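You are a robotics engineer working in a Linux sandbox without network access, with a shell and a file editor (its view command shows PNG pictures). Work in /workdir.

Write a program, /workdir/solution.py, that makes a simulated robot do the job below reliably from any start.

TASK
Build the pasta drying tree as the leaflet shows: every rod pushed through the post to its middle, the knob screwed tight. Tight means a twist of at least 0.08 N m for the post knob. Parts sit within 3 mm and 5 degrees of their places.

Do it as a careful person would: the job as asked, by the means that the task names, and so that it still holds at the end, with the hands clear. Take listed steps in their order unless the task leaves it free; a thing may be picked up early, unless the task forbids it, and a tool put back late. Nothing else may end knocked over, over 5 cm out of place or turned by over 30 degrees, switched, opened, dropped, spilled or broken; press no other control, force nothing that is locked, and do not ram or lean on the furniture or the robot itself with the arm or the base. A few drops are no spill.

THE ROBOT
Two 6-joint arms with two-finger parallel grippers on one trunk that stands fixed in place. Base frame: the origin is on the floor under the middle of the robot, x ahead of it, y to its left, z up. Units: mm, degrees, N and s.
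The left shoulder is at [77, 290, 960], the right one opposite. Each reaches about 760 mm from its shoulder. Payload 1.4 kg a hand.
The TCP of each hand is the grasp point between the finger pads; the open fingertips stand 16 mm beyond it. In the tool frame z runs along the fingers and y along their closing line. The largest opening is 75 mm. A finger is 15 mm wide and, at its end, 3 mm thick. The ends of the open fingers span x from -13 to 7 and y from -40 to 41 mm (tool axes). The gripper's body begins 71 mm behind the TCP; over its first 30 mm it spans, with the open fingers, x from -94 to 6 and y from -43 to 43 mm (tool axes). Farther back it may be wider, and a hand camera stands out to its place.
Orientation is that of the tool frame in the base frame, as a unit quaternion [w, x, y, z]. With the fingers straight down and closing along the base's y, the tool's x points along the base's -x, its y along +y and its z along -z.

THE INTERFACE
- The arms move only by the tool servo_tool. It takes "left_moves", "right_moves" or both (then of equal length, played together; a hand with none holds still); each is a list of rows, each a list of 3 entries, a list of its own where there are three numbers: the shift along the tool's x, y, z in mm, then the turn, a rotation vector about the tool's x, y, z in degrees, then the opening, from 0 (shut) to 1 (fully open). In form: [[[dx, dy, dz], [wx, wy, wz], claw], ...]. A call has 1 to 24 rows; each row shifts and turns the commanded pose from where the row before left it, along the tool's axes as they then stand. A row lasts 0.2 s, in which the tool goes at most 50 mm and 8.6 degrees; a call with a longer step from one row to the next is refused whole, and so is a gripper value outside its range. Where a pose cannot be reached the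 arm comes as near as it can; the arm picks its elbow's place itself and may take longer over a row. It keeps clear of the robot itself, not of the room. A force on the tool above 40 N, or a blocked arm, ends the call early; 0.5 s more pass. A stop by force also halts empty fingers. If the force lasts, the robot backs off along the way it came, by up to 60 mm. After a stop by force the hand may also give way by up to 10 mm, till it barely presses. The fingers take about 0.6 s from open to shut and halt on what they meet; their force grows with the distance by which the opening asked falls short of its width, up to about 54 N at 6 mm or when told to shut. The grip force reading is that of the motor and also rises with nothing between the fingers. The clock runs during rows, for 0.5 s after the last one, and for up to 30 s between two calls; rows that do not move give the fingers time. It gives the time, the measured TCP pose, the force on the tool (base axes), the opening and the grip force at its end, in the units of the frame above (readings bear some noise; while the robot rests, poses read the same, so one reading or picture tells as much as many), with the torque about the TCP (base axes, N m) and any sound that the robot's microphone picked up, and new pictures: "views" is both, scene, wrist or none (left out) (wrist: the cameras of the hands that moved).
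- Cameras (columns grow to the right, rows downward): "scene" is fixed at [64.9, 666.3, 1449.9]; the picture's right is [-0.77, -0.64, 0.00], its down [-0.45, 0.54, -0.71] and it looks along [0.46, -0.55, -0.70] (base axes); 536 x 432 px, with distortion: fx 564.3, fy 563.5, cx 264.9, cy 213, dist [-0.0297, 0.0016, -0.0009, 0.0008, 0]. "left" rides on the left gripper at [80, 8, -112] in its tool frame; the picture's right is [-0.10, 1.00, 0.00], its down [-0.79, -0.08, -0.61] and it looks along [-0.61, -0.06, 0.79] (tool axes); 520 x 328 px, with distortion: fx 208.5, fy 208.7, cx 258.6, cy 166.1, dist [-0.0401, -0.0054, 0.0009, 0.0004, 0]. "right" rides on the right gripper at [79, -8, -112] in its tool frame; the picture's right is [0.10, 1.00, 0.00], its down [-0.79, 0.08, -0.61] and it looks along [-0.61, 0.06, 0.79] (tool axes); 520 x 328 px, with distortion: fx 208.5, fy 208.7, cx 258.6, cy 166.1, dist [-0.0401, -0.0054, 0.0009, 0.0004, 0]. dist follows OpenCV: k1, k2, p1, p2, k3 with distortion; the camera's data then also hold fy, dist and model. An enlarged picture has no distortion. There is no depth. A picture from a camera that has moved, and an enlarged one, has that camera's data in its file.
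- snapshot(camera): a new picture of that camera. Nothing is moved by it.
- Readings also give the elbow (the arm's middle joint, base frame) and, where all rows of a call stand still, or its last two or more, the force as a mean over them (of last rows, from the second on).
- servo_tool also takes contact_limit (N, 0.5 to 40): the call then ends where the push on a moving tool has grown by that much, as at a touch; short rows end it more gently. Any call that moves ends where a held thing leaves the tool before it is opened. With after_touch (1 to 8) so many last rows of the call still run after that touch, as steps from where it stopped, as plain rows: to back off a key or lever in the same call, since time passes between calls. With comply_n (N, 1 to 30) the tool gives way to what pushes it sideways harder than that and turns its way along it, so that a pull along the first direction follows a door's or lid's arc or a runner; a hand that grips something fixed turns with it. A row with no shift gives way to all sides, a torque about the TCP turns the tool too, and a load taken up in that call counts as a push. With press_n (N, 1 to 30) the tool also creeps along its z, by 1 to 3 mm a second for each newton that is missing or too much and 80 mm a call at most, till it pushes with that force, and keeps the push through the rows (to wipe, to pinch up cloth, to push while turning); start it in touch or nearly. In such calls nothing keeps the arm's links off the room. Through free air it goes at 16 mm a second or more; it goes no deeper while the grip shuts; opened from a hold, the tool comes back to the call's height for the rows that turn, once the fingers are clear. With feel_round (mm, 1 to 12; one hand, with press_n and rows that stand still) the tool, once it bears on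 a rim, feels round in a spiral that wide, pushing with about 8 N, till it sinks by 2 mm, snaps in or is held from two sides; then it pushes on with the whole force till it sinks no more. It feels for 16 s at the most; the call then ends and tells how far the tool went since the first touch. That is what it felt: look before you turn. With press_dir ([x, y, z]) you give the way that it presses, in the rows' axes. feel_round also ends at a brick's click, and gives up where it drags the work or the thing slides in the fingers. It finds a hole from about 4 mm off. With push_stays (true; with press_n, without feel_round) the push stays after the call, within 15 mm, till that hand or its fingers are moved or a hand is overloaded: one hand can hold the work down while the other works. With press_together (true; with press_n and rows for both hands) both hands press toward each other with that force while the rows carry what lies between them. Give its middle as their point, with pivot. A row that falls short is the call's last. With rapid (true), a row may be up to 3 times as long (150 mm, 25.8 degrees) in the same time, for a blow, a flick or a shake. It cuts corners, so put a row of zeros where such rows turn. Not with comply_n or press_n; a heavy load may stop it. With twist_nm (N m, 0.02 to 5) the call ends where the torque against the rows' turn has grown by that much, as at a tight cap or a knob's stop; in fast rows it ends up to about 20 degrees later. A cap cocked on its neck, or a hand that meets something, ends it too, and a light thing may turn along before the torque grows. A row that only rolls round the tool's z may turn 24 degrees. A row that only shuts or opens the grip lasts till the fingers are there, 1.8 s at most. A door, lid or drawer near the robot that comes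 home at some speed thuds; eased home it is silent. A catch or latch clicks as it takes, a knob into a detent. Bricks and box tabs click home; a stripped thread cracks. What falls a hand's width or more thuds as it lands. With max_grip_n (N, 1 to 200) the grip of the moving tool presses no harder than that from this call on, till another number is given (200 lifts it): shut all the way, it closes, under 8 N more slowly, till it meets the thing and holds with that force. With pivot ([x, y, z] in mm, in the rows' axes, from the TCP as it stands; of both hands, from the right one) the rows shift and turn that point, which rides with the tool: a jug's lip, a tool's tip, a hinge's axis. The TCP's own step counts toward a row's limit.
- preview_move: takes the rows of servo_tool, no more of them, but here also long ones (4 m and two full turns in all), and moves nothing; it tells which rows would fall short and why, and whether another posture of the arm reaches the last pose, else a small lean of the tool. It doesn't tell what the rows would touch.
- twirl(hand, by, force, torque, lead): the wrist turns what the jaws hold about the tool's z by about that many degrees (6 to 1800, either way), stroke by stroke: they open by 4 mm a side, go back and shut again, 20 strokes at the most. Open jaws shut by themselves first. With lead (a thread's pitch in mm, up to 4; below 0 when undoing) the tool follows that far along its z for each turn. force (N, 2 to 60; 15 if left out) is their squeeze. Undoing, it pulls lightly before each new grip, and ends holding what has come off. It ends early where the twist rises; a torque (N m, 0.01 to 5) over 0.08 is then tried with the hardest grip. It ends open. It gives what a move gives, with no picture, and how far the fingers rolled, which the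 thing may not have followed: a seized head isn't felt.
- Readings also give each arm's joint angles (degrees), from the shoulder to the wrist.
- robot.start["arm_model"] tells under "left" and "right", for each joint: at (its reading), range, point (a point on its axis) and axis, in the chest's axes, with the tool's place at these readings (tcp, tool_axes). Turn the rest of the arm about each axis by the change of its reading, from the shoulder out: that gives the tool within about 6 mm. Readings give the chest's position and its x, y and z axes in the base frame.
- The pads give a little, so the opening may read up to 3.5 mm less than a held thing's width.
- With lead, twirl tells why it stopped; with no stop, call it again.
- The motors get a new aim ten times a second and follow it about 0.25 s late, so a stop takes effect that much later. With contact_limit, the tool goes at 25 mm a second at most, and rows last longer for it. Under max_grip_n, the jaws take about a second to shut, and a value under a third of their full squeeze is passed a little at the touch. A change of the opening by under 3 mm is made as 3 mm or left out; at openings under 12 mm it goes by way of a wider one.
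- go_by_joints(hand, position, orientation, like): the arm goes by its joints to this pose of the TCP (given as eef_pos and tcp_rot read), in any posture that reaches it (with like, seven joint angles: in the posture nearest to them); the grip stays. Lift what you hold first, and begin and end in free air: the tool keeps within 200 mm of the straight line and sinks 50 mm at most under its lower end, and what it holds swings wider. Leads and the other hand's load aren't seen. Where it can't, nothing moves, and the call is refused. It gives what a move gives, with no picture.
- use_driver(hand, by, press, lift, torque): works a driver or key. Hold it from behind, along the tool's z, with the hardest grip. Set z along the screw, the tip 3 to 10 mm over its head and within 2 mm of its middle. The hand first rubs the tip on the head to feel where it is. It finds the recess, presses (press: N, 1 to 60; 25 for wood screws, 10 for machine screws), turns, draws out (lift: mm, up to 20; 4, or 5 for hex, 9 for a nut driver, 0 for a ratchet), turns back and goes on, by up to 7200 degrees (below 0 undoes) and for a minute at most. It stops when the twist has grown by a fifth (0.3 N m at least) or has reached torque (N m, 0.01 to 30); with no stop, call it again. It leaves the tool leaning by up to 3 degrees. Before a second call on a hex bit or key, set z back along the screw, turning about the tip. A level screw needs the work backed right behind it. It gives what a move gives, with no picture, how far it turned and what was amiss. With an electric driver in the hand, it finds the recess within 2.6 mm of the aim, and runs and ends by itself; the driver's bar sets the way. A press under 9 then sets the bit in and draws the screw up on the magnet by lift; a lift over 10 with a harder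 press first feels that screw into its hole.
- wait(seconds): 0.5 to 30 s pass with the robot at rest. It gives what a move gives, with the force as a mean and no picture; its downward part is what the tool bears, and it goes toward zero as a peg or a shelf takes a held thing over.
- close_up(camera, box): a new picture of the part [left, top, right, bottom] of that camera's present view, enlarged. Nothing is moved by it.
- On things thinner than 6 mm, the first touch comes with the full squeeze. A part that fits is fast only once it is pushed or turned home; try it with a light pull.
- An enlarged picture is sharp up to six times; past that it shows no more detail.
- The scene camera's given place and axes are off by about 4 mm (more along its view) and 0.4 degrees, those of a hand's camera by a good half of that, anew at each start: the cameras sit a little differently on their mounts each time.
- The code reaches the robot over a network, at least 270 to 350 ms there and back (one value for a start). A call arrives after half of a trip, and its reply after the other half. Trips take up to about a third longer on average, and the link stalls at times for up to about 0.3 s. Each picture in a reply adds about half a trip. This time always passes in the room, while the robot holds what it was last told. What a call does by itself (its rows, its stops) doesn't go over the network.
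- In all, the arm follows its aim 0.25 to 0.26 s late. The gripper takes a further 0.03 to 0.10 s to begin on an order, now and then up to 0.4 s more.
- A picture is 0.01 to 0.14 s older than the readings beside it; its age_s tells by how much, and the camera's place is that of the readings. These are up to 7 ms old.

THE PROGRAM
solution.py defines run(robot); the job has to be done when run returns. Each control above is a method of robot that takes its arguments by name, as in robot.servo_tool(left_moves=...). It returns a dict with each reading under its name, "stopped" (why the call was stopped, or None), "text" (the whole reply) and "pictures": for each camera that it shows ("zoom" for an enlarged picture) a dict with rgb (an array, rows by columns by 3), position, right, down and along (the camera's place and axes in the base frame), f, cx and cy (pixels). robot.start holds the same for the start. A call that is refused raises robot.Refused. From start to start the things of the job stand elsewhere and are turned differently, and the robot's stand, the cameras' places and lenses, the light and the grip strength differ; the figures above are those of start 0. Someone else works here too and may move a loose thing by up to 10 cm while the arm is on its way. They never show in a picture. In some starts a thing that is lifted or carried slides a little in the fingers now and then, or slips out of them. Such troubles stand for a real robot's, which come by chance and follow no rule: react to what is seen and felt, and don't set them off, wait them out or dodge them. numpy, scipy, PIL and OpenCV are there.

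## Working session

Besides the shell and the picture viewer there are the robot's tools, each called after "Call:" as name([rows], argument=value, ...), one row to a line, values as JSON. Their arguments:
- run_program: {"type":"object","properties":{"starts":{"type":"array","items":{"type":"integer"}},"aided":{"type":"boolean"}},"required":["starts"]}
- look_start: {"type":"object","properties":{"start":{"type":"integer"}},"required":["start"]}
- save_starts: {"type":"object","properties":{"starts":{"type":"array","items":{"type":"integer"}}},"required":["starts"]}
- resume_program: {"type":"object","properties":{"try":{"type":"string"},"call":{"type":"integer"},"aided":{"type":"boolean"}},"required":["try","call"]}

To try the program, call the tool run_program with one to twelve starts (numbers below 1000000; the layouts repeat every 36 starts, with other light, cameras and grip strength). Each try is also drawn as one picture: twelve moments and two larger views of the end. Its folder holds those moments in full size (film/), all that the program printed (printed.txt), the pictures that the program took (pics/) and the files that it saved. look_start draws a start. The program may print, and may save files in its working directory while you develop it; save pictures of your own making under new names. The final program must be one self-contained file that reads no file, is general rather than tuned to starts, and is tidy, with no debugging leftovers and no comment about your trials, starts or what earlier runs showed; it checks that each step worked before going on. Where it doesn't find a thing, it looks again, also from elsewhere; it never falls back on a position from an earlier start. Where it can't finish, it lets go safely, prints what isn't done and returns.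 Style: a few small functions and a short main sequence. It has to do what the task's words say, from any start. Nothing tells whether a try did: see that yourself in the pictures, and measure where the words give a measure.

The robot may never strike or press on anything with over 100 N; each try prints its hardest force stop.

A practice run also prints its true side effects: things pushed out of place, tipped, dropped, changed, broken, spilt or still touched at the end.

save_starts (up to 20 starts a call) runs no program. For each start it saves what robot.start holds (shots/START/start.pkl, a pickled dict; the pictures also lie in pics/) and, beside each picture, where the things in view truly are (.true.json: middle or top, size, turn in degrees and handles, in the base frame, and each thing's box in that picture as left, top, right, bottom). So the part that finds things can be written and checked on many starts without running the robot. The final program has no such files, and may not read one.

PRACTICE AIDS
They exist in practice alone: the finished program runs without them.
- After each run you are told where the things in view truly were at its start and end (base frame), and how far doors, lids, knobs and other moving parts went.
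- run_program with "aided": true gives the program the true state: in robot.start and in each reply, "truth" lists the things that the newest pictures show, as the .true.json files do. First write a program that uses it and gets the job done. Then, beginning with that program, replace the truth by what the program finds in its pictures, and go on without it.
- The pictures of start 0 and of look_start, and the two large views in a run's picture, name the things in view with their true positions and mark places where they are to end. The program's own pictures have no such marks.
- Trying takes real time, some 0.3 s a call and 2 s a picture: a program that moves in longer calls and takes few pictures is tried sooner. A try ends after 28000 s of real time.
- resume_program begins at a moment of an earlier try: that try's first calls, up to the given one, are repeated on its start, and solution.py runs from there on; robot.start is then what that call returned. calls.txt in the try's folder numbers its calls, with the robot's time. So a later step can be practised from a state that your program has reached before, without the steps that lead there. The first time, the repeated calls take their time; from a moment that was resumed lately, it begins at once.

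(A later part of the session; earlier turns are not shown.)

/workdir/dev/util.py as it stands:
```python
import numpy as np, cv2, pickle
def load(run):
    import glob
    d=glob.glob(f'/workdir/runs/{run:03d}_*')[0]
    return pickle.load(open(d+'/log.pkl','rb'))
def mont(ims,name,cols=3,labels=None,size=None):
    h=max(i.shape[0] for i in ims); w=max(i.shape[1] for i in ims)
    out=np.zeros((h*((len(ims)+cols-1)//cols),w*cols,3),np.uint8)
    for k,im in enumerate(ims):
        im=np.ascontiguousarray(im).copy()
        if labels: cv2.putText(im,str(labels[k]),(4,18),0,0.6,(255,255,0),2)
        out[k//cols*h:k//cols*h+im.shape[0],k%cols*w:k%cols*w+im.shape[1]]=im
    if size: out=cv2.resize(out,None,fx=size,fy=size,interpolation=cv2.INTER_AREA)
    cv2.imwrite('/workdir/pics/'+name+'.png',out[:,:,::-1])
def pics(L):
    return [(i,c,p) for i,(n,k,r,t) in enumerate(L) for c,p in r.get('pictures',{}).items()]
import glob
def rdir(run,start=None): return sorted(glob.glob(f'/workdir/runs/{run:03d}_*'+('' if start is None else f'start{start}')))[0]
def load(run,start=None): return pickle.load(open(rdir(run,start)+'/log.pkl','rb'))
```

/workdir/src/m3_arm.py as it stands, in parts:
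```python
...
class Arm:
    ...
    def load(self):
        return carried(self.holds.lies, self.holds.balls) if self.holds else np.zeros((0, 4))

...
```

```bash
cd /workdir; sed -n 300,600p src/m7_steps.py; cat dev/harness.py | head -150
```

```text
def stray(rod):
    """How far a rod in the post lies off its middle."""
    return rod.lies[:2, 3] @ rod.lies[:2, 2]


def sight_rods(cell, azimuth):
    """Measures the whole tree from two sides; gives how far each rod is off its middle, and the worst doubt."""
    post, views = cell.post, []
    crown = carried(post.pose, np.array([[0, 0, 200, 105]]))
    for eye in cell.arms:
        way = turn(Z, azimuth * eye.side)[:3, 0] + .4 * Z
        watch(cell, eye.partner, [], 0, crown[0, :3], [way], crown)
        views += [eye.look()] + [eye.look(round_about(apply(post.pose, [0, 0, z]), 45)) for z in (160, 240)]
    doubts = observe(cell, views, post, *cell.rods)[1:, 2]
    for rod in itertools.compress(cell.rods, doubts > .35):
        observe(cell, views, post, rod, guesses=[{rod: backed(rod.lies, d)} for d in (-24, -16, -8, 8, 16, 24)])
    for rod, doubt in zip(cell.rods, doubts): log('   rod at', round(rod.lies[2, 3]), 'stray', round(stray(rod), 1), '+- %.2f' % doubt, true_offset(rod, post)) #dev
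    return np.array([stray(rod) for rod in cell.rods]), doubts.max()


def crept_rods(cell, limit):
    """The rods that are more than so far off their middles; a finding has to be borne out from other sides."""
    rounds = []
    for azimuth in (135, 112, 158):
        strays, doubt = sight_rods(cell, azimuth)
        rounds.append(strays)
        if doubt < .35 and np.abs(strays).max() < limit and len(rounds) == 1:
            break
        if len(rounds) == 2 and np.ptp(rounds, axis=0).max() < 1:
            break
    for rod, measured in zip(cell.rods, np.median(rounds, 0)):
        rod.lies = backed(rod.lies, stray(rod) - measured)
    return [rod for rod in cell.rods if abs(stray(rod)) > limit]


def end_grasp(cell, rod):
    """The best plan for taking a rod in the post by one of its ends."""
    plans, obstacles = [], cell.things(rod)
    for end, pitch, roll, spin in grid((1, -1), range(0, 121, 15), (0, 180), (0, -25, 25, -50, 50)):
        from_above = hand_pose(apply(rod.pose, [0, 0, 126 * end]), heading(-end * rod.pose[:3, 2]), pitch, roll)
        grasp = turn(Z, spin) @ inv(rod.pose) @ from_above
        for arm in cell.arms:
            merit = cell.merit(arm, [backed(rod.pose @ grasp, d) for d in (0, CLEAR)], obstacles, rod.opening)
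            plans.append(Plan(merit * (1 - abs(spin) / 80), arm, grasp))
    return best_of(plan for plan in plans if plan.merit > 0)


def trim_rod(cell, rod):
    """Moves a rod that has crept back to its middle; turns the tree first where no hand reaches its ends."""
    def serves(angle):
        with supposing(post, post.pose @ turn(Z, angle)):
            return end_grasp(cell, rod).merit > 3

    post, error = cell.post, stray(rod)
    turn_tree(cell, next(filter(serves, sorted(range(-80, 81, 20), key=abs)), 0))
    plan = end_grasp(cell, rod)
    if plan.merit <= 0:
        raise Trouble("the rod's ends are out of reach")
    arm = plan.arm
    log('trim', round(rod.lies[2, 3]), round(error, 1), arm.name, round(plan.merit, 1), untwist(rod.pose @ plan.grasp)) #dev
    cell.park(arm.partner)
    arm.opening = rod.opening
    cell.travel(arm, backed(rod.pose @ plan.grasp, CLEAR))
    for distance in (24, 0):
        observe(cell, [arm.look()], post, rod)
        arm.glide(backed(rod.pose @ plan.grasp, distance), step=6)
    arm.settle(rod.pose @ plan.grasp, 1)
    arm.set_fingers(0, max_grip_n=6)
    move, start = shift((np.sign(error) / 2 - error) * rod.pose[:3, 2]), arm.tool
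    arm.glide(move @ arm.wanted, step=1)
    arm.settle(move @ start, .7)
    log('   moved', (arm.tool - start)[:3, 3] @ rod.pose[:3, :3]) #dev
    rod.lies = backed(rod.lies, stray(rod))
    arm.set_fingers(rod.opening)
    arm.glide(backed(arm.tool, CLEAR))


def true_rods(cell, limit):
    """Sees to it that no rod is more than so far off its middle."""
    for _ in range(4):
        crept = crept_rods(cell, limit)
        if not crept:
            return
        for rod in crept:
            trim_rod(cell, rod)
    raise Trouble("the rods do not stay at their middles")


# ---------------------------------------------------------------- the knob

STUD = 12       # how far it stands out of the post


def set_knob(cell):
    knob, post = cell.knob, cell.post
    top = shift(apply(post.pose, [0, 0, POST_TOP]))
    goals = [[top @ shift(0, 0, z) @ turn(Z, azimuth + a) for z, a in ((0, 0), (STUD + 24, 0), (5, -40))]
             for azimuth in range(-60, 91, 10)]
    goal = fetch(cell, knob, knob.grasps[:1], goals)
    goal[0] = post.pose @ shift(0, 0, POST_TOP) @ turn(Z, heading((inv(post.pose) @ goal[0])[:3, 0]))
    joint = Joint(cell, knob, turn(X, 180), post, goal, STUD)
    arm = joint.arm
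    cell.travel(arm, joint.tool_at(-22))
    joint.station_eye([level((turn(Z, a) @ arm.tool)[:3, 2]) for a in (70, -70)])
    joint.see()
    joint.line_up(2, .7)
    for drop in (8 - joint.error[2], 4, 4):
        if joint.error[2] < 4.5:
            arm.glide(lifted(arm.wanted, -drop), step=2)
            joint.see()
    if joint.error[2] < 3:
        raise Trouble("the knob missed the stud")
    arm.press = knob.lies[:3, 3], -1.5 * Z
    with contextlib.suppress(Trouble):
        arm.glide(joint.tool_at(joint.error[2] + 1, turn(Z, 40)), step=20)
    arm.press = None
    joint.let_go()
    arm.glide(backed(arm.tool, CLEAR))


class Swing:
    """A hand that swings to and fro round the knob. Looks keep it on the axis, for rocking the post shifts the rods."""

    def __init__(self, cell):
        self.cell, self.knob, height = cell, cell.knob, cell.knob.lies[2, 3] + 24
        self.arm, azimuth, self.sweep = reach_top(cell, height, (-75, -60, -45, -30), self.knob.opening)
        self.ends = [self.arm.ik(on_axis(cell, height, azimuth + a)) for a in (0, self.sweep)]
        self.errors = [np.inf, np.inf]

    def go(self, share, press=0):
        self.arm.press = np.zeros(3), -press * Z
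        self.arm.glide(between(*map(self.arm.fk, self.ends), share), step=24)
        self.arm.press = None

    def mend(self, end):
        """Corrects the end at which the open hand stands; tells how far the tree has turned."""
        arm, knob = self.arm, self.knob
        views = [arm.look(), arm.look(round_about(knob.pose[:3, 3], 45))]
        angle = see_tree(self.cell, views, knob, turns=range(end * self.sweep, 0, 15))
        error = apply(knob.pose, [0, 0, 24 - .5 * end]) - arm.tool[:3, 3]
        self.errors[end] = norm(error)
        self.ends[end] = arm.ik(shift(error * (1 if norm(error) > 2.5 else .5)) @ arm.fk(self.ends[end]))
        log('   knob', end, round(knob.lies[2, 3] - POST_TOP, 2), 'error', error, 'tree turned', round(angle, 1)) #dev
        return angle

    def grip(self):
        """Swings with open fingers until both ends are true, then grips the knob."""
        for k in range(8):
            self.arm.confirm()
            self.go(0)
            self.mend(0)
            if max(self.errors) < 2 + .3 * k:
                return self.arm.set_fingers(0, max_grip_n=25)
            self.go(1)
            self.mend(1)
        raise Trouble("the hand does not stay on the knob")

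    def let_go(self):
        """Opens the fingers at the end of a stroke; tells how far the tree was taken along."""
        self.arm.set_fingers(self.knob.width + 13)
        return self.mend(1)

    def leave(self):
        self.arm.set_fingers(self.knob.opening)
        self.arm.glide(backed(self.arm.tool, CLEAR))


def knob_gap(cell):
    return cell.knob.lies[2, 3] - POST_TOP


def run_knob_down(cell):
    """Screws the knob on until it is all but down."""
    if cell.knob.on is not cell.post:
        set_knob(cell)
    swing = Swing(cell)
    for _ in range(int(360 * (knob_gap(cell) + 1) / -swing.sweep)):
        swing.grip()
        swing.go(1)
        if swing.let_go() < -7 or knob_gap(cell) < 1.7:
            return swing.leave()
    raise Trouble("the knob does not go down")


def tighten_knob(cell):
    """Turns the knob until it drags the whole tree round, even while the hand bears down on it."""
    swing, press = Swing(cell), 0
    for _ in range(int(360 * (knob_gap(cell) + 1.5) / -swing.sweep)):
        swing.grip()
        for share in np.linspace(0, 1, swing.sweep // -15 + 1)[1:]:
            swing.go(share, press)
            if see_tree(cell, [swing.arm.look()], turns=(-8, -16)) < -7:
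                log('   dragged', press) #dev
                if press and knob_gap(cell) < 2.5:
                    return swing.leave()
                press = 5
        swing.let_go()
    raise Trouble("the knob does not get tight")


# ---------------------------------------------------------------- the job

STEPS = [("find the parts", survey), ("choose the site", choose_site), ("lay the lower foot", lay_lower_foot),
         ("mount the cross foot", mount_cross_foot), ("stand the post", stand_post),
         *[(f"fit rod {k + 1}", functools.partial(fit_rod, hole=hole)) for k, hole in enumerate(HOLES)],
         ("centre the rods", functools.partial(true_rods, limit=1.9)), ("screw the knob on", run_knob_down),
         ("centre the rods again", functools.partial(true_rods, limit=1.7)), ("tighten the knob", tighten_knob),
         ("check the rods", functools.partial(true_rods, limit=2.3))]


def back_off(cell, arm):
    """Takes a hand out of where it may touch something, and notes if it has lost its load."""
    arm.press = None
    if arm.holds and not gripping(arm):
        arm.holds.put(None)
    if arm.holds:
        if arm.way_out is not None:
            arm.glide(arm.way_out, step=4)
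        return
    if arm.opening == 0:
        arm.set_fingers(min(FULL_OPEN, arm.width + 19))
    if cell.clearance(arm, arm.q, cell.things())[0] < 15:
        arm.glide(backed(arm.tool, CLEAR), step=8)


def find_tree(cell, views):
    """Finds the tree anew by its feet."""
    feet, post = cell.feet, cell.post
    before, stands = feet.pose, inv(feet.lies)
    find(cell, [feet], views)
    angle = wrap(heading(feet.pose[:3, 0]) - heading(before[:3, 0]), 90)
    standing = shift((feet.pose - before)[:3, 3] * [1, 1, 0]) @ before @ turn(Z, angle)
    post.put(standing @ stands)
    feet.put(standing, post)


def recover(cell, trouble):
    """Takes both hands out of harm's way, and looks for whatever has gone astray."""
    for arm in cell.arms:
        with contextlib.suppress(Trouble, cell.robot.Refused):
            back_off(cell, arm)
    if cell.site is None:
        return
    views = [arm.look() for arm in cell.arms]
    if isinstance(trouble, Missing):
        part = trouble.part
        if cell.feet.on is part:
            find_tree(cell, views)
        elif part.on is None:
            part.put(None)
        elif part.misses > 1 and isinstance(part.on, Part):
            find(cell, [part], views)
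    find(cell, [part for part in cell.parts if part.lies is None], views)


def attempt(cell, step):
    """Tries a step several times, and tells whether it worked."""
    trouble = None
    for _ in range(8):
        try:
            if trouble:
                recover(cell, trouble)
            step(cell)
            return True
        except (Trouble, cell.robot.Refused) as error:
            trouble = error
            print(trouble)
            log('TROUBLE', trouble, where()) #dev
    return False


def withdraw(cell):
    """Lays down whatever is still held and takes the hands clear."""
    for arm in cell.arms:
        with contextlib.suppress(Trouble, cell.robot.Refused):
            if arm.holds:
                set_aside(cell, arm.holds, NOTHING)
            cell.park(arm)


def run(robot):
    cell = Cell(robot)
    steps = list(STEPS)
    while steps and attempt(cell, steps[0][1]):
        steps.pop(0)
    withdraw(cell)
    print("Not done: " + ", ".join(name for name, _ in steps) if steps else "The tree is built.")


# ---------------------------------------------------------------- dev harness
import pickle, time, traceback, os
np.set_printoptions(precision=1, suppress=True, linewidth=220)
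cv2.setNumThreads(1)
def log(*a): print('[%d]' % SPY.n, *a, file=open('log.txt', 'a'))
def where(): return ' '.join('%s:%d' % (f.name, f.lineno) for f in traceback.extract_tb(__import__('sys').exc_info()[2])[1:])
def record(*a): pickle.dump(a, open('rec.pkl', 'ab'))
class Spy:
    def __init__(s, robot, n=0):
        global SPY
        SPY = s; s.__dict__.update(r=robot, start=robot.start, first=robot.start, Refused=robot.Refused, n=n, last=robot.start, truth=[], pics=0, t0=time.time())
        s.note(robot.start)
    def note(s, r):
        new = r.get('truth') or []
        if new:
            names = {t['name'] for t in new}
            s.truth = new + [t for t in s.truth if t['name'] not in names]
    def __getattr__(s, name):
        if name.startswith('__'): raise AttributeError(name)
        def f(**k):
            r = getattr(s.r, name)(**k); s.n += 1; s.note(r)
            for p in r.get('pictures', {}).values(): p['index'] = s.pics; s.pics += 1
            record('call', s.n, name, k, {a: b for a, b in r.items() if a != 'pictures'})
            if 'left_eef_pos' in r:
                s.last = r
                more = [l for l in r['text'].split('\n') if l.strip() and not l.startswith(('left_', 'right_', 'chest', 't:')) and 'joints allow' not in l]
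                if more and name == 'servo_tool': log('   said', more)
            return r
        return f
NAMES = dict(post='drilled post', knob='post knob', rod='drying rod', **{'pair of feet': 'cross foot'})
def truth(part):
    T = [t for t in SPY.truth if t['name'] == NAMES.get(part.name, part.name)]
    if not T: return ''
    mid = apply(part.pose, [0, 0, dict(post=140, knob=19).get(part.name, 0)]) if part.known else np.zeros(3)
    t = min(T, key=lambda t: norm((t['centre'] - mid) * ([.05, .05, 1] if isinstance(part.on, Part) else 1)))
    return 'true %s y%d t%d err %s' % (np.array(t['centre'], int), t['yaw'], t['tilt'], (mid - t['centre']).round(0))
def every(cell): return [cell.lower, cell.cross, cell.post, cell.knob] + cell.rods + [cell.feet]
def snap(cell):
    def ref(o): return None if o is None else o.name if isinstance(o, Arm) else every(cell).index(o)
    arms = [{k: v for k, v in a.__dict__.items() if k not in ('robot', 'wide', 'holds', 'partner')} for a in cell.arms]
    more = {k: v for k, v in cell.__dict__.items() if isinstance(v, (np.ndarray, int, float))}
    more['pushed_'] = cell.post.pushed
    more['holds'] = [p.last_hold and (p.last_hold[0].name, p.last_hold[1]) for p in every(cell)]
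    return arms, [(p.lies, ref(p.on), p.askew, p in cell.parts) for p in every(cell)], more
def unsnap(cell, state):
    arms, parts, more = state
    for a, d in zip(cell.arms, arms): a.__dict__.update(d); a.holds = None
    cell.parts = [p for p, s in zip(every(cell), parts) if s[3]]
    for p, (lies, on, p.askew, _) in zip(every(cell), parts):
        p.lies, p.on = lies, None if on is None else getattr(cell, on) if isinstance(on, str) else every(cell)[on]
        if isinstance(on, str): p.on.holds = p
    for p, h in zip(every(cell), more.get('holds', [])): p.last_hold = h and (getattr(cell, h[0]), h[1])
    cell.__dict__.update(more); cell.post.pushed = more.get('pushed_', False)
_look = Arm.look
def look(self, at=None):
    v = _look(self, at); v.index = SPY.pics - 1; return v
Arm.look = look
_observe = observe
def observe(cell, views, *parts, guesses=()):
    ix = every(cell).index
    record('observe', SPY.n, snap(cell), [(v.index, v.arm.name, v.pose, v.q_read, v.zoom) for v in views], [ix(p) for p in parts], [{ix(p): T for p, T in g.items()} for g in guesses], SPY.truth)
    out = _observe(cell, views, *parts, guesses=guesses)
    log('     ', ' | '.join(p.name[:5] + ' ' + truth(p) for p in parts if truth(p))) if SPY.truth else 0
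    return out
def true_offset(rod, post):
    R = [t for t in SPY.truth if t['name'] == 'drying rod']; P = [t for t in SPY.truth if t['name'] == 'drilled post']
    if not R or not P: return ''
    r = min(R, key=lambda t: norm((t['centre'] - rod.pose[:3, 3]) * [.05, .05, 1]))
    axis = P[0]['centre'] + post.pose[:3, 2] * (rod.lies[2, 3] - 140)
    return 'true %.1f' % ((r['centre'] - axis) @ rod.pose[:3, 2])
def noted(views, fit, start, scores):
    txt = []
    for thing, pose in fit.state.items():
        pivot = freedom(thing)[0]
        txt.append('%s %s' % (thing.name[:5], untwist(inv(pivot) @ pose @ inv(start[thing]) @ pivot)))
    log('  obs', ' '.join(txt), ' '.join('%d/%d' % fit.support(k) for k in range(len(fit.pairs))), scores[:16])
    show('obs', views, fit.things)
def show(name, views, things=(), scale=1, cols=3):
    ims = overlay(views, things, scale)
    h = max(i.shape[0] for i in ims); w = max(i.shape[1] for i in ims); cols = min(cols, len(ims))
    out = np.zeros((h * ((len(ims) + cols - 1) // cols), w * cols, 3), np.uint8)
    for k, im in enumerate(ims): out[k // cols * h:k // cols * h + im.shape[0], k % cols * w:k % cols * w + im.shape[1]] = im
    cv2.imwrite('o%04d_%s.jpg' % (SPY.n, name), out[:, :, ::-1], [1, 88])
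def checkpoint(cell, name, **extra):
    pickle.dump((SPY.n, SPY.first, snap(cell), extra), open('ck_%s.pkl' % name, 'wb'))
    log('=== checkpoint', name, 'call', SPY.n, 't', SPY.last['t'], 'real', int(time.time() - SPY.t0), 'cpu', int(time.process_time()))
def restore(robot, path):
    if ' ' in path:
        def miss(p):
            arms = pickle.load(open('/workdir/runs/' + p, 'rb'))[2][0]
            return sum(norm(a['as_read'][:3, 3] - robot.start[a['name'] + '_eef_pos']) for a in arms)
        path = min(path.split(), key=miss); print('resumed', path)
    n, first, state, extra = pickle.load(open('/workdir/runs/' + path, 'rb'))
    spy = Spy(robot, n); spy.__dict__.update(start=first, first=first); cell = Cell(spy); unsnap(cell, state)
    record('start', first)
    return cell, extra
def fresh(robot):
    record('start', robot.start)
    return Cell(Spy(robot))
def guarded(f):
    def run(robot):
        try: f(robot)
        except Exception: log('CRASH', traceback.format_exc())
    return run
def go(robot, resume=None, last=99):
    cell, x = restore(robot, resume) if resume else (fresh(robot), dict(step=0))
    for k, (name, step) in list(enumerate(STEPS))[x['step']:last + 1]:
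        checkpoint(cell, str(k), step=k); log('=== STEP', k, name)
        if not attempt(cell, step):
            log('=== FAILED', name); print('FAILED', name); break
    else:
        checkpoint(cell, str(k + 1), step=k + 1); log('=== DONE')
    withdraw(cell)
```

```bash
cd /workdir; grep -h "said" runs/039*/log.txt | cut -c1-260 | sed 's/^\[[0-9]*\]//' | sed 's/[0-9]\+\(\.[0-9]*\)\?/N/g' | sort | uniq -c | sort -rn | head -20; grep -c said runs/039*/log.txt; grep -h "out of reach" runs/039*/log.txt | cut -c1-330 | head -24
```

```text
    108     said ['stops so far: N']
      6     said ['right hand out of reach, approached as far as the arm can: row N (row N: the arm would meet the other arm; short by N mm and N degrees)']
      6     said ["right hand out of reach, approached as far as the arm can: row N (row N: the arm would meet the robot's body; short by N mm and N degrees)"]
      4     said ['stops so far: N', 'stopped in row N (right hand): the arm was blocked (hand on something outside); the commanded pose is now the measured one']
      4     said ['left hand out of reach, approached as far as the arm can: row N (row N: the arm would meet the other arm; short by N mm and N degrees)']
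      2     said ['stopped in row N (left hand): the held thing left the tool; the commanded pose is now the measured one']
      1     said ['stops so far: N', 'stopped in row N (left hand): the held thing left the tool; the commanded pose is now the measured one']
      1     said ['stopped in row N (right hand): the held thing left the tool; the commanded pose is now the measured one']
runs/039_start1/log.txt:0
runs/039_start10/log.txt:0
runs/039_start11/log.txt:1
runs/039_start15/log.txt:1
runs/039_start16/log.txt:5
runs/039_start17/log.txt:0
runs/039_start19/log.txt:1
runs/039_start3/log.txt:119
runs/039_start4/log.txt:0
runs/039_start5/log.txt:1
runs/039_start7/log.txt:0
runs/039_start9/log.txt:4
[486]    said ['right hand out of reach, approached as far as the arm can: row 1 (row 1: the arm would meet the other arm; short by 9.0 mm and 2.0 degrees)']
[992]    said ["right hand out of reach, approached as far as the arm can: row 3 (row 3: the arm would meet the robot's body; short by 5.0 mm and 0.0 degrees)"]
[994]    said ["right hand out of reach, approached as far as the arm can: row 1 (row 1: the arm would meet the robot's body; short by 9.0 mm and 1.0 degrees)"]
[996]    said ["right hand out of reach, approached as far as the arm can: row 1 (row 1: the arm would meet the robot's body; short by 7.0 mm and 1.0 degrees)"]
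[998]    said ["right hand out of reach, approached as far as the arm can: row 1 (row 1: the arm would meet the robot's body; short by 11.0 mm and 1.0 degrees)"]
[1001]    said ["right hand out of reach, approached as far as the arm can: row 1 (row 1: the arm would meet the robot's body; short by 5.0 mm and 0.0 degrees)"]
[941]    said ["right hand out of reach, approached as far as the arm can: row 1 (row 1: the arm would meet the robot's body; short by 4.0 mm and 0.0 degrees)"]
[1035]    said ['right hand out of reach, approached as far as the arm can: row 10 (row 10: the arm would meet the other arm; short by 4.0 mm and 3.0 degrees)']
[1036]    said ['right hand out of reach, approached as far as the arm can: row 1 (row 1: the arm would meet the other arm; short by 3.0 mm and 3.0 degrees)']
[1041]    said ['right hand out of reach, approached as far as the arm can: row 11 (row 11: the arm would meet the other arm; short by 8.0 mm and 6.0 degrees)']
[1042]    said ['right hand out of reach, approached as far as the arm can: row 1 (row 1: the arm would meet the other arm; short by 4.0 mm and 2.0 degrees)']
[1043]    said ['right hand out of reach, approached as far as the arm can: row 1 (row 1: the arm would meet the other arm; short by 48.0 mm and 7.0 degrees)']
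[116]    said ['left hand out of reach, approached as far as the arm can: row 5 (row 5: the arm would meet the other arm; short by 10.0 mm and 1.0 degrees)']
[118]    said ['left hand out of reach, approached as far as the arm can: row 1 (row 1: the arm would meet the other arm; short by 15.0 mm and 2.0 degrees)']
[123]    said ['left hand out of reach, approached as far as the arm can: row 5 (row 5: the arm would meet the other arm; short by 13.0 mm and 2.0 degrees)']
[125]    said ['left hand out of reach, approached as far as the arm can: row 1 (row 1: the arm would meet the other arm; short by 11.0 mm and 1.0 degrees)']
```

```bash
cd /workdir; cat dev/mk.sh; cat dev/lib.py | cut -c1-220 | head -90; grep TROUBLE runs/039*/log.txt | cut -c1-200
```

```text
#!/bin/bash
# mk.sh 'resume=..., last=...' [experiment.py] : sources + harness -> solution.py
cd /workdir; cat src/m*.py dev/draw.py dev/harness.py > solution.py
if [ -n "$2" ]; then cat dev/$2 >> solution.py; else printf '@guarded\ndef run(robot): go(robot, %s)\n' "$1" >> solution.py; fi
python3 -c "import ast;ast.parse(open('solution.py').read())" && wc -l solution.py
import glob,pickle,json,os,sys; sys.path.insert(0,'/workdir/dev')
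from util import *
for f in sorted(glob.glob('/workdir/'+os.environ.get('SRC','src')+'/m*.py'))+['/workdir/dev/draw.py','/workdir/dev/harness.py']: exec(compile(open(f).read(),f,'exec'))
def log(*a): print('[%d]'%SPY.n,*a)
def record(*a): pass
def start_truth(s):
    T={}
    for c in ['scene','left','right']:
        for t in json.load(open(f'/workdir/shots/{s}/pics/000_{c}.true.json'))['things']: T[(t['name'],tuple(t['centre']))]=t
    return list(T.values())
def true_board(s):
    T=start_truth(s); b=[t for t in T if t['name']=='dowel board'][0]
    ys=np.array([t['centre'][:2] for t in T if t['name']=='drying rod']); return shift(*b['centre'][:2],752)@turn(Z,-np.degrees(np.polyfit(ys[:,1],ys[:,0],1)[0]))
class Still:
    Refused=type('Refused',(Exception,),{})
    def __init__(s,start): s.start=start
def records(run,start=None):
    f=open(rdir(run,start)+'/rec.pkl','rb'); out=[]
    while True:
        try: out.append(pickle.load(f))
        except EOFError: return out
class Tape:
    """offline access to the observations of a run"""
    def __init__(s,run,start=None):
        s.dir=rdir(run,start); R=records(run,start); s.calls={r[1]:r[2:] for r in R if r[0]=='call'}
        s.obs={r[1]:r[2:] for r in R if r[0]=='observe'}
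        s.files=sorted((f for f in glob.glob(s.dir+'/pics/*.png') if not os.path.basename(f).startswith('000_')),key=lambda f:int(os.path.basename(f).split('_')[0]))
        os.makedirs('/tmp/off',exist_ok=True); os.chdir('/tmp/off')
        s.cell=Cell(Spy(Still([r for r in R if r[0]=='start'][0][1])))
    def picture(s,i):
        p=json.load(open(s.files[i][:-3]+'json')); p['rgb']=cv2.imread(s.files[i])[:,:,::-1].copy(); return p
    def at(s,n):
        state,V,parts,guesses,SPY.truth=s.obs[n]; SPY.n=n; c=s.cell; unsnap(c,copy.deepcopy(state)); views=[]
        for i,name,pose,q,zoom in V:
            a=getattr(c,name); p=s.picture(i)
            if zoom<1.01: p.update(fy=a.wide.focal[1],dist=a.wide.dist)
            v=View(p,pose,a.balance,zoom); v.arm,v.q_read,v.index=a,q,i; views.append(v)
        return c,views,[every(c)[k] for k in parts],[{every(c)[k]:T for k,T in g.items()} for g in guesses]
def snapshots(t,ck,first=0,last=10**6):
    """wide views of a Tape between two calls, posed by the calibration in a checkpoint"""
    n,_,state,_=pickle.load(open(t.dir+'/ck_%s.pkl'%ck,'rb')); c=t.cell; unsnap(c,state); views=[]; i=0; reply=None; SPY.n=n
    for k in sorted(t.calls):
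        name,args,r=t.calls[k]
        if 'left_eef_pos' in r: reply=r
        if name in('snapshot','close_up'):
            if name=='snapshot' and first<=k<=last and args['camera']!='scene':
                a=getattr(c,args['camera']); a.take_reading(reply); p=t.picture(i); p.update(fy=a.wide.focal[1],dist=a.wide.dist)
                v=View(p,a.camera_at(a.q_read),a.balance,1); v.arm,v.q_read,v.index=a,a.q_read,i; views.append(v)
            i+=1
    return c,views
runs/039_start1/log.txt:[83] TROUBLE the lower foot is not where it was lay_lower_foot:1672 fetch:1529 pick:1442 observe:2293 observe:1291
runs/039_start10/log.txt:[394] TROUBLE the rod cannot be moved fit_rod:1923 thread_rod:1813 fetch:1532 make_way:1517 set_aside:1497
runs/039_start10/log.txt:[730] TROUBLE the rod cannot be moved fit_rod:1923 thread_rod:1813 fetch:1532 make_way:1517 set_aside:1497
runs/039_start10/log.txt:[1088] TROUBLE the knob is not where it was run_knob_down:2103 set_knob:2027 fetch:1529 pick:1442 observe:2293 observe:1291
runs/039_start10/log.txt:[1505] TROUBLE the post is not where it was true_rods:2013 trim_rod:1993 observe:2293 observe:1291
runs/039_start11/log.txt:[98] TROUBLE the cross foot is not where it was mount_cross_foot:1678 slot_in:1613 fetch:1529 pick:1442 observe:2293 observe:1291
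runs/039_start15/log.txt:[134] TROUBLE the left arm was stopped: stopped in row 5 (left hand): the held thing left the tool; the commanded pose is now the measured one mount_cross_foot:1678 slot_in:16
runs/039_start3/log.txt:[437] TROUBLE the left arm was stopped: stopped in row 11 (left hand): the held thing left the tool; the commanded pose is now the measured one fit_rod:1923 thread_rod:1817 tra
runs/039_start3/log.txt:[537] TROUBLE the rod was not found recover:2181 find:1154
runs/039_start3/log.txt:[988] TROUBLE the rod cannot be moved fit_rod:1923 thread_rod:1813 fetch:1532 make_way:1517 set_aside:1497
runs/039_start3/log.txt:[1015] TROUBLE the rod is not in the hand fit_rod:1923 thread_rod:1813 fetch:1529 pick:1450 check_grip:1428
runs/039_start3/log.txt:[1120] TROUBLE the rod was not found recover:2181 find:1154
runs/039_start3/log.txt:[1181] TROUBLE the post is not where it was fit_rod:1923 thread_rod:1820 see:1565 observe:2293 observe:1291
runs/039_start3/log.txt:[1235] TROUBLE the pair of feet was not found recover:2176 find_tree:2158 find:1154
runs/039_start3/log.txt:[1248] TROUBLE the post is not where it was fit_rod:1923 thread_rod:1820 see:1565 observe:2293 observe:1291
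runs/039_start3/log.txt:[1304] TROUBLE the pair of feet was not found recover:2176 find_tree:2158 find:1154
runs/039_start3/log.txt:[1326] TROUBLE the rod cannot be moved fit_rod:1923 thread_rod:1813 fetch:1532 make_way:1517 set_aside:1497
runs/039_start4/log.txt:[130] TROUBLE the cross foot does not go in mount_cross_foot:1678 slot_in:1621 seat:1596
runs/039_start5/log.txt:[850] TROUBLE the right arm was stopped: stopped in row 8 (right hand): the held thing left the tool; the commanded pose is now the measured one fit_rod:1923 thread_rod:1813 fe
runs/039_start7/log.txt:[989] TROUBLE the rod cannot be brought to its place fit_rod:1923 thread_rod:1813 fetch:1533
```

```bash
cd /workdir; for f in runs/0[23]*/log.txt; do grep -A400 -m1 "TROUBLE.*\(left the tool\|not in the hand\)" $f | grep -E "TROUBLE|search" | head -4 | cut -c1-150 | sed "s|^|$(echo $f | cut -d/ -f2) |" | sed 's/the commanded pose is now.*//; s/arm was stopped: stopped//'; done | head -50; cat dev/srch.py | head -30
```

```text
030_start0 [65] TROUBLE the knob is not in the hand Traceback (most recent call last):
030_start0 [76] search knob [403.  -79.4 748.5   3.   -1.3  -0.3] 107 0.96 true [399 -80 771] y172 t0 err [-399.   80. -771.]
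030_start0 [86] TROUBLE the knob is not in the hand Traceback (most recent call last):
030_start0 [98] search knob [403.9 -80.4 748.9   3.7  -1.8  -0.3] 106 0.95 true [400 -81 771] y172 t0 err [-400.   81. -771.]
030_start15 [67] TROUBLE the knob is not in the hand Traceback (most recent call last):
030_start15 [71] TROUBLE out of the left arm's reach Traceback (most recent call last):
030_start15 [74] TROUBLE out of the left arm's reach Traceback (most recent call last):
030_start15 [77] TROUBLE out of the left arm's reach Traceback (most recent call last):
031_start7 [429] TROUBLE the rod is not in the hand fit_rod:1689 thread_rod:1602 fetch:1378 set_aside:1347 pick:1291 check_grip:1270
031_start7 [433] search rod [ 354.5 -199.3  761.4   27.4   87.3  -27.2] 0.84 False true [ 351 -196  757] y145 t5 err [ 4. -3.  1.]
031_start7 [433] TROUBLE the rod cannot be moved fit_rod:1689 thread_rod:1602 fetch:1378 set_aside:1345
031_start7 [433] TROUBLE the rod cannot be moved fit_rod:1689 thread_rod:1602 fetch:1378 set_aside:1345
034_start19 [971] TROUBLE the knob is not in the hand fit_knob:1833 set_knob:1780 fetch:1421 set_aside:1383 pick:1327 check_grip:1305
034_start19 [976] search knob [ 197.3 -100.9  749.5   -5.3   -0.8    0.1] 0.77 True true [ 196 -100  771] y25 t0 err [ 1.  1. -3.]
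034_start19 [976] TROUBLE the knob cannot be moved fit_knob:1833 set_knob:1780 fetch:1421 set_aside:1381
034_start19 [977] TROUBLE the knob cannot be moved fit_knob:1833 set_knob:1780 fetch:1421 set_aside:1381
034_start3 [639] TROUBLE the right  in row 12 (right hand): the held thing left the tool; 
034_start3 [971] TROUBLE the right  in row 8 (right hand): the held thing left the tool; 
034_start3 [975] search rod [ 520.3 -278.4  762.5   -0.3   90.4    0.3] 0.65 False true [ 516 -282  765] y0 t0 err [ 4.  4. -7.]
034_start3 [1042] TROUBLE the post is not where it was fit_rod:1767 centre:1758 push:1748 stroke:1734 see:1714 observe:1995 observe:1200
035_start1 [1261] TROUBLE the right  in row 21 (right hand): the held thing left the tool; 
035_start12 [86] TROUBLE the left  in row 5 (left hand): the held thing left the tool; 
035_start12 [90] search lower foot [364.2   8.1 763.3  -0.5  -0.6 -36.6] 0.65 False true [363  10 764] y-37 t0 err [ 1. -2.  0.]
035_start12 [403] TROUBLE the right  in row 8 (right hand): the held thing left the tool; 
035_start12 [407] search fails rod [ 189.5 -200.   758.3   68.5   69.   -69.3] 0.36
035_start15 [101] TROUBLE the cross foot is not in the hand mount_cross_foot:1565 slot_in:1511 fetch:1431 set_aside:1393 pick:1343 check_grip:1321
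035_start15 [106] search cross foot [552.  429.  758.3 -19.4  -0.7   1.1] 0.63 True true [551 428 760] y-179 t22 err [ 1.  1. -2.]
035_start15 [115] TROUBLE the cross foot is not in the hand mount_cross_foot:1565 slot_in:1511 fetch:1431 set_aside:1393 pick:1343 check_grip:1321
035_start15 [120] search cross foot [553.8 433.2 755.1 -16.5  -1.    1.8] 0.47 True true [551 430 759] y-178 t20 err [ 3.  3. -4.]
035_start16 [1410] TROUBLE the right  in row 21 (right hand): the held thing left the tool; 
035_start16 [1706] TROUBLE the knob does not get tight fit_knob:1870 tighten_knob:1864
035_start19 [1405] TROUBLE the right  in row 9 (right hand): the held thing left the tool; 
035_start19 [1665] TROUBLE the knob does not get tight fit_knob:1870 tighten_knob:1864
035_start7 [1548] TROUBLE the right  in row 10 (right hand): the held thing left the tool; 
035_start7 [1802] TROUBLE the knob does not get tight fit_knob:1870 tighten_knob:1864
035_start7 [2068] TROUBLE the knob does not get tight fit_knob:1870 tighten_knob:1864
038_start11 [1115] TROUBLE the knob is not in the hand fit_knob:1995 set_knob:1914 fetch:1439 pick:1362 check_grip:1339
038_start11 [1120] search knob [ 456.3 -120.8  774.6   56.    60.8  -72.6] 0.58 True true [ 488 -212  771] y-103 t0 err [-30.  73.   8.]
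038_start11 [1126] TROUBLE the knob is not where it was fit_knob:1995 set_knob:1914 fetch:1439 pick:1353 observe:2164 observe:1213
038_start11 [1129] search knob [ 511.5 -216.1  763.  -112.4    2.4  138.8] 0.54 True true [ 488 -212  771] y-103 t0 err [ 5. -3. -4.]
038_start15 [107] TROUBLE the cross foot is not in the hand mount_cross_foot:1595 slot_in:1530 fetch:1439 pick:1365 check_grip:1339
038_start15 [112] search fails cross foot [538.6 468.4 748.9  -1.3  -0.2   2.6] 0.38
038_start15 [124] search fails cross foot [531.5 444.  761.5  -0.6   1.4   5.4] 0.32
038_start15 [140] search cross foot [538.7 444.1 757.4  15.8   2.6   5.9] 0.47 True true [544 474 752] y-177 t180 err [ -5. -30.   5.]
038_start8 [849] TROUBLE the right  in row 8 (right hand): the held thing left the tool; 
038_start8 [852] search rod [ 478.8 -338.7  758.5    0.6   90.    -0.6] 0.72 False true [ 480 -338  765] y0 t0 err [-1. -1. -7.]
038_start8 [975] TROUBLE no free way for the right arm fit_knob:1995 set_knob:1914 fetch:1439 pick:1352 travel:916 route:907 route:908
038_start8 [980] TROUBLE no free way for the right arm fit_knob:1995 set_knob:1914 fetch:1439 pick:1352 travel:916 route:907 route:908
039_start15 [134] TROUBLE the left  in row 5 (left hand): the held thing left the tool; 
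039_start15 [153] search cross foot [482.9 107.5 763.5   0.7   0.  -23.4] 0.7 False true [479 105 764] y157 t0 err [4. 2. 0.]
# srch.py RUN STARTS: search on the survey's pictures
exec(open('/workdir/dev/lib.py').read())
import time
run=int(sys.argv[1]); OUT=[]
def log(*a): OUT.append(a)
for s in sys.argv[2:]:
    t=Tape(run,s); n=pickle.load(open(t.dir+'/ck_1.pkl','rb'))[0]
    c,views=snapshots(t,1,0,n); T={x['name']:x for x in start_truth(int(s)%36)}; t0=time.time(); txt=[]
    for p,name in ((c.lower,'lower foot'),(c.cross,'cross foot'),(c.knob,'post knob')):
        keep=p.lies; p.put(None); OUT.clear(); w,pose=search(c,views,p); p.put(keep)
        mid=apply(pose,[0,0,19*(p is c.knob)]); txt.append('%s %s err %s'%(name[:5],OUT[0][3][:4],(mid-T[name]['centre']).round()))
    print(s,len(views),' | '.join(txt),'%.0fs'%(time.time()-t0),flush=True)
```

```bash
cd /workdir; ls runs/035_start12 | grep -v "^o0\|^ck" | head; python3 - <<'E'
import pickle
f=open('/workdir/runs/035_start12/rec.pkl','rb')
last=None
while True:
    try: r=pickle.load(f)
    except EOFError: break
    if r[0]=='call' and r[1]>=400 and r[4].get('truth'):
        print(r[1],r[2],[(t['centre'],t['yaw'],t['tilt']) for t in r[4]['truth'] if t['name']=='drying rod' and abs(t['centre'][2]-765)>2 and t['centre'][2]<800])
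E
ls runs/039_start3/pics | grep scene | head
```

```text
calls.txt
film
film.png
log.txt
pics
printed.txt
rec.pkl
solution.py
400 servo_tool []
401 snapshot []
402 servo_tool [([426.0, -206.0, 757.0], -22.0, 22)]
403 go_by_joints [([426.0, -206.0, 757.0], -22.0, 22)]
404 servo_tool [([426.0, -206.0, 757.0], -22.0, 22)]
405 servo_tool [([426.0, -206.0, 757.0], -22.0, 22)]
406 snapshot [([426.0, -206.0, 757.0], -22.0, 22)]
407 snapshot [([426.0, -206.0, 757.0], -22.0, 22)]
408 servo_tool [([426.0, -206.0, 757.0], -22.0, 22)]
409 go_by_joints [([426.0, -206.0, 757.0], -22.0, 22)]
410 servo_tool [([426.0, -206.0, 757.0], -22.0, 22)]
411 go_by_joints [([426.0, -206.0, 757.0], -22.0, 22)]
412 snapshot [([426.0, -206.0, 757.0], -22.0, 22)]
413 servo_tool [([426.0, -206.0, 757.0], -22.0, 22)]
414 go_by_joints [([426.0, -206.0, 757.0], -22.0, 22)]
415 servo_tool [([426.0, -206.0, 757.0], -22.0, 22)]
416 go_by_joints [([426.0, -206.0, 757.0], -22.0, 22)]
417 snapshot [([426.0, -206.0, 757.0], -22.0, 22)]
418 servo_tool [([426.0, -206.0, 757.0], -22.0, 22)]
419 go_by_joints [([426.0, -206.0, 757.0], -22.0, 22)]
420 servo_tool [([426.0, -206.0, 757.0], -22.0, 22)]
421 go_by_joints [([426.0, -206.0, 757.0], -22.0, 22)]
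422 snapshot [([426.0, -206.0, 757.0], -22.0, 22)]
423 servo_tool [([426.0, -206.0, 757.0], -22.0, 22)]
424 servo_tool [([426.0, -206.0, 757.0], -22.0, 22)]
425 servo_tool [([426.0, -206.0, 757.0], -22.0, 22)]
426 servo_tool [([426.0, -206.0, 757.0], -22.0, 22)]
427 servo_tool [([426.0, -206.0, 757.0], -22.0, 22)]
428 servo_tool [([426.0, -206.0, 757.0], -22.0, 22)]
429 servo_tool [([426.0, -206.0, 757.0], -22.0, 22)]
430 servo_tool [([426.0, -206.0, 757.0], -22.0, 22)]
431 snapshot [([426.0, -206.0, 757.0], -22.0, 22)]
432 servo_tool [([426.0, -206.0, 757.0], -22.0, 22)]
433 go_by_joints [([426.0, -206.0, 757.0], -22.0, 22)]
434 snapshot [([426.0, -206.0, 757.0], -22.0, 22)]
435 servo_tool [([426.0, -206.0, 757.0], -22.0, 22)]
436 snapshot [([426.0, -206.0, 757.0], -22.0, 22)]
437 servo_tool [([426.0, -206.0, 757.0], -22.0, 22)]
438 servo_tool [([426.0, -206.0, 757.0], -22.0, 22)]
439 servo_tool [([426.0, -206.0, 757.0], -22.0, 22)]
440 servo_tool [([426.0, -206.0, 757.0], -22.0, 22)]
441 snapshot [([426.0, -206.0, 757.0], -22.0, 22)]
442 servo_tool [([426.0, -206.0, 757.0], -22.0, 22)]
443 go_by_joints [([426.0, -206.0, 757.0], -22.0, 22)]
444 servo_tool [([426.0, -206.0, 757.0], -22.0, 22)]
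445 servo_tool [([426.0, -206.0, 757.0], -22.0, 22)]
446 go_by_joints [([426.0, -206.0, 757.0], -22.0, 22)]
447 snapshot [([426.0, -206.0, 757.0], -22.0, 22)]
448 snapshot [([426.0, -206.0, 757.0], -22.0, 22)]
449 close_up [([426.0, -206.0, 757.0], -22.0, 22)]
450 servo_tool [([426.0, -206.0, 757.0], -22.0, 22)]
451 servo_tool [([426.0, -206.0, 757.0], -22.0, 22)]
452 servo_tool [([426.0, -206.0, 757.0], -22.0, 22)]
453 snapshot [([426.0, -206.0, 757.0], -22.0, 22)]
454 snapshot [([426.0, -206.0, 757.0], -22.0, 22)]
455 close_up [([426.0, -206.0, 757.0], -22.0, 22)]
456 servo_tool [([426.0, -206.0, 757.0], -22.0, 22)]
457 servo_tool [([426.0, -206.0, 757.0], -22.0, 22)]
458 snapshot [([426.0, -206.0, 757.0], -22.0, 22)]
459 snapshot [([426.0, -206.0, 757.0], -22.0, 22)]
460 close_up [([426.0, -206.0, 757.0], -22.0, 22)]
461 servo_tool [([426.0, -206.0, 757.0], -22.0, 22)]
462 snapshot [([426.0, -206.0, 757.0], -22.0, 22)]
463 snapshot [([426.0, -206.0, 757.0], -22.0, 22)]
464 close_up [([426.0, -206.0, 757.0], -22.0, 22)]
465 servo_tool [([426.0, -206.0, 757.0], -22.0, 22)]
466 snapshot [([426.0, -206.0, 757.0], -22.0, 22)]
467 snapshot [([426.0, -206.0, 757.0], -22.0, 22)]
468 close_up [([426.0, -206.0, 757.0], -22.0, 22)]
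469 servo_tool [([426.0, -206.0, 757.0], -22.0, 22)]
470 servo_tool [([426.0, -206.0, 757.0], -22.0, 22)]
471 snapshot [([426.0, -206.0, 757.0], -22.0, 22)]
472 snapshot [([426.0, -206.0, 757.0], -22.0, 22)]
473 close_up [([426.0, -206.0, 757.0], -22.0, 22)]
474 servo_tool [([426.0, -206.0, 757.0], -22.0, 22)]
475 snapshot [([426.0, -206.0, 757.0], -22.0, 22)]
476 snapshot [([426.0, -206.0, 757.0], -22.0, 22)]
477 close_up [([426.0, -206.0, 757.0], -22.0, 22)]
478 servo_tool [([426.0, -206.0, 757.0], -22.0, 22)]
479 servo_tool [([426.0, -206.0, 757.0], -22.0, 22)]
480 servo_tool [([426.0, -206.0, 757.0], -22.0, 22)]
481 servo_tool [([426.0, -206.0, 757.0], -22.0, 22)]
482 snapshot [([426.0, -206.0, 757.0], -22.0, 22)]
483 snapshot [([426.0, -206.0, 757.0], -22.0, 22)]
484 close_up [([426.0, -206.0, 757.0], -22.0, 22)]
485 servo_tool [([426.0, -206.0, 757.0], -22.0, 22)]
486 snapshot [([426.0, -206.0, 757.0], -22.0, 22)]
487 snapshot [([426.0, -206.0, 757.0], -22.0, 22)]
488 close_up [([426.0, -206.0, 757.0], -22.0, 22)]
489 servo_tool [([426.0, -206.0, 757.0], -22.0, 22)]
490 snapshot [([426.0, -206.0, 757.0], -22.0, 22)]
491 snapshot [([426.0, -206.0, 757.0], -22.0, 22)]
492 close_up [([426.0, -206.0, 757.0], -22.0, 22)]
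493 servo_tool [([426.0, -206.0, 757.0], -22.0, 22)]
494 snapshot [([426.0, -206.0, 757.0], -22.0, 22)]
495 snapshot [([426.0, -206.0, 757.0], -22.0, 22)]
496 close_up [([426.0, -206.0, 757.0], -22.0, 22)]
497 servo_tool [([426.0, -206.0, 757.0], -22.0, 22)]
498 snapshot [([426.0, -206.0, 757.0], -22.0, 22)]
499 snapshot [([426.0, -206.0, 757.0], -22.0, 22)]
500 close_up [([426.0, -206.0, 757.0], -22.0, 22)]
501 servo_tool [([426.0, -206.0, 757.0], -22.0, 22)]
502 snapshot [([426.0, -206.0, 757.0], -22.0, 22)]
503 snapshot [([426.0, -206.0, 757.0], -22.0, 22)]
504 close_up [([426.0, -206.0, 757.0], -22.0, 22)]
505 servo_tool [([426.0, -206.0, 757.0], -22.0, 22)]
506 servo_tool [([426.0, -206.0, 757.0], -22.0, 22)]
507 go_by_joints [([426.0, -206.0, 757.0], -22.0, 22)]
508 servo_tool [([426.0, -206.0, 757.0], -22.0, 22)]
509 servo_tool [([426.0, -206.0, 757.0], -22.0, 22)]
510 go_by_joints [([426.0, -206.0, 757.0], -22.0, 22)]
511 snapshot [([426.0, -206.0, 757.0], -22.0, 22)]
512 servo_tool [([426.0, -206.0, 757.0], -22.0, 22)]
513 servo_tool [([426.0, -206.0, 757.0], -22.0, 22)]
514 servo_tool [([426.0, -206.0, 757.0], -22.0, 22)]
515 servo_tool [([426.0, -206.0, 757.0], -22.0, 22)]
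516 servo_tool [([426.0, -206.0, 757.0], -22.0, 22)]
517 servo_tool [([426.0, -206.0, 757.0], -22.0, 22)]
518 snapshot [([426.0, -206.0, 757.0], -22.0, 22)]
519 servo_tool [([426.0, -206.0, 757.0], -22.0, 22)]
520 servo_tool [([426.0, -206.0, 757.0], -22.0, 22)]
521 go_by_joints [([426.0, -206.0, 757.0], -22.0, 22)]
522 snapshot [([426.0, -206.0, 757.0], -22.0, 22)]
523 servo_tool [([426.0, -206.0, 757.0], -22.0, 22)]
524 snapshot [([426.0, -206.0, 757.0], -22.0, 22)]
525 servo_tool [([426.0, -206.0, 757.0], -22.0, 22)]
526 servo_tool [([426.0, -206.0, 757.0], -22.0, 22)]
527 servo_tool [([426.0, -206.0, 757.0], -22.0, 22)]
528 servo_tool [([426.0, -206.0, 757.0], -22.0, 22)]
529 snapshot [([426.0, -206.0, 757.0], -22.0, 22)]
530 servo_tool [([426.0, -206.0, 757.0], -22.0, 22)]
531 go_by_joints [([426.0, -206.0, 757.0], -22.0, 22)]
532 servo_tool [([426.0, -206.0, 757.0], -22.0, 22)]
533 servo_tool [([426.0, -206.0, 757.0], -22.0, 22)]
534 go_by_joints [([426.0, -206.0, 757.0], -22.0, 22)]
535 snapshot [([426.0, -206.0, 757.0], -22.0, 22)]
536 snapshot [([426.0, -206.0, 757.0], -22.0, 22)]
537 close_up [([426.0, -206.0, 757.0], -22.0, 22)]
538 servo_tool [([426.0, -206.0, 757.0], -22.0, 22)]
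539 servo_tool [([426.0, -206.0, 757.0], -22.0, 22)]
540 servo_tool [([426.0, -206.0, 757.0], -22.0, 22)]
541 servo_tool [([426.0, -206.0, 757.0], -22.0, 22)]
542 servo_tool [([426.0, -206.0, 757.0], -22.0, 22)]
543 snapshot [([426.0, -206.0, 757.0], -22.0, 22)]
544 snapshot [([426.0, -206.0, 757.0], -22.0, 22)]
545 close_up [([426.0, -206.0, 757.0], -22.0, 22)]
546 servo_tool [([426.0, -206.0, 757.0], -22.0, 22)]
547 snapshot [([426.0, -206.0, 757.0], -22.0, 22)]
548 snapshot [([426.0, -206.0, 757.0], -22.0, 22)]
549 close_up [([426.0, -206.0, 757.0], -22.0, 22)]
550 servo_tool [([426.0, -206.0, 757.0], -22.0, 22)]
551 snapshot [([426.0, -206.0, 757.0], -22.0, 22)]
552 snapshot [([426.0, -206.0, 757.0], -22.0, 22)]
553 close_up [([426.0, -206.0, 757.0], -22.0, 22)]
554 servo_tool [([426.0, -206.0, 757.0], -22.0, 22)]
555 servo_tool [([426.0, -206.0, 757.0], -22.0, 22)]
556 snapshot [([426.0, -206.0, 757.0], -22.0, 22)]
557 snapshot [([426.0, -206.0, 757.0], -22.0, 22)]
558 close_up [([426.0, -206.0, 757.0], -22.0, 22)]
559 servo_tool [([426.0, -206.0, 757.0], -22.0, 22)]
560 snapshot [([426.0, -206.0, 757.0], -22.0, 22)]
561 snapshot [([426.0, -206.0, 757.0], -22.0, 22)]
562 close_up [([426.0, -206.0, 757.0], -22.0, 22)]
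563 servo_tool [([426.0, -206.0, 757.0], -22.0, 22)]
564 servo_tool [([426.0, -206.0, 757.0], -22.0, 22)]
565 servo_tool [([426.0, -206.0, 757.0], -22.0, 22)]
566 snapshot [([426.0, -206.0, 757.0], -22.0, 22)]
567 snapshot [([426.0, -206.0, 757.0], -22.0, 22)]
568 close_up [([426.0, -206.0, 757.0], -22.0, 22)]
569 servo_tool [([426.0, -206.0, 757.0], -22.0, 22)]
570 snapshot [([426.0, -206.0, 757.0], -22.0, 22)]
571 snapshot [([426.0, -206.0, 757.0], -22.0, 22)]
572 close_up [([426.0, -206.0, 757.0], -22.0, 22)]
573 servo_tool [([426.0, -206.0, 757.0], -22.0, 22)]
574 snapshot [([426.0, -206.0, 757.0], -22.0, 22)]
575 snapshot [([426.0, -206.0, 757.0], -22.0, 22)]
576 close_up [([426.0, -206.0, 757.0], -22.0, 22)]
577 servo_tool [([426.0, -206.0, 757.0], -22.0, 22)]
578 snapshot [([426.0, -206.0, 757.0], -22.0, 22)]
579 snapshot [([426.0, -206.0, 757.0], -22.0, 22)]
580 close_up [([426.0, -206.0, 757.0], -22.0, 22)]
581 servo_tool [([426.0, -206.0, 757.0], -22.0, 22)]
582 snapshot [([426.0, -206.0, 757.0], -22.0, 22)]
583 snapshot [([426.0, -206.0, 757.0], -22.0, 22)]
584 close_up [([426.0, -206.0, 757.0], -22.0, 22)]
585 servo_tool [([426.0, -206.0, 757.0], -22.0, 22)]
586 snapshot [([426.0, -206.0, 757.0], -22.0, 22)]
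587 snapshot [([426.0, -206.0, 757.0], -22.0, 22)]
588 snapshot [([426.0, -206.0, 757.0], -22.0, 22)]
589 snapshot [([426.0, -206.0, 757.0], -22.0, 22)]
590 snapshot [([426.0, -206.0, 757.0], -22.0, 22)]
591 snapshot [([426.0, -206.0, 757.0], -22.0, 22)]
592 snapshot [([426.0, -206.0, 757.0], -22.0, 22)]
593 snapshot [([426.0, -206.0, 757.0], -22.0, 22)]
594 snapshot [([426.0, -206.0, 757.0], -22.0, 22)]
595 snapshot [([426.0, -206.0, 757.0], -22.0, 22)]
596 snapshot [([426.0, -206.0, 757.0], -22.0, 22)]
597 snapshot [([426.0, -206.0, 757.0], -22.0, 22)]
598 snapshot [([426.0, -206.0, 757.0], -22.0, 22)]
599 snapshot [([426.0, -206.0, 757.0], -22.0, 22)]
600 servo_tool [([426.0, -206.0, 757.0], -22.0, 22)]
601 go_by_joints [([426.0, -206.0, 757.0], -22.0, 22)]
602 servo_tool [([426.0, -206.0, 757.0], -22.0, 22)]
603 go_by_joints [([426.0, -206.0, 757.0], -22.0, 22)]
000_scene.json
000_scene.png
```

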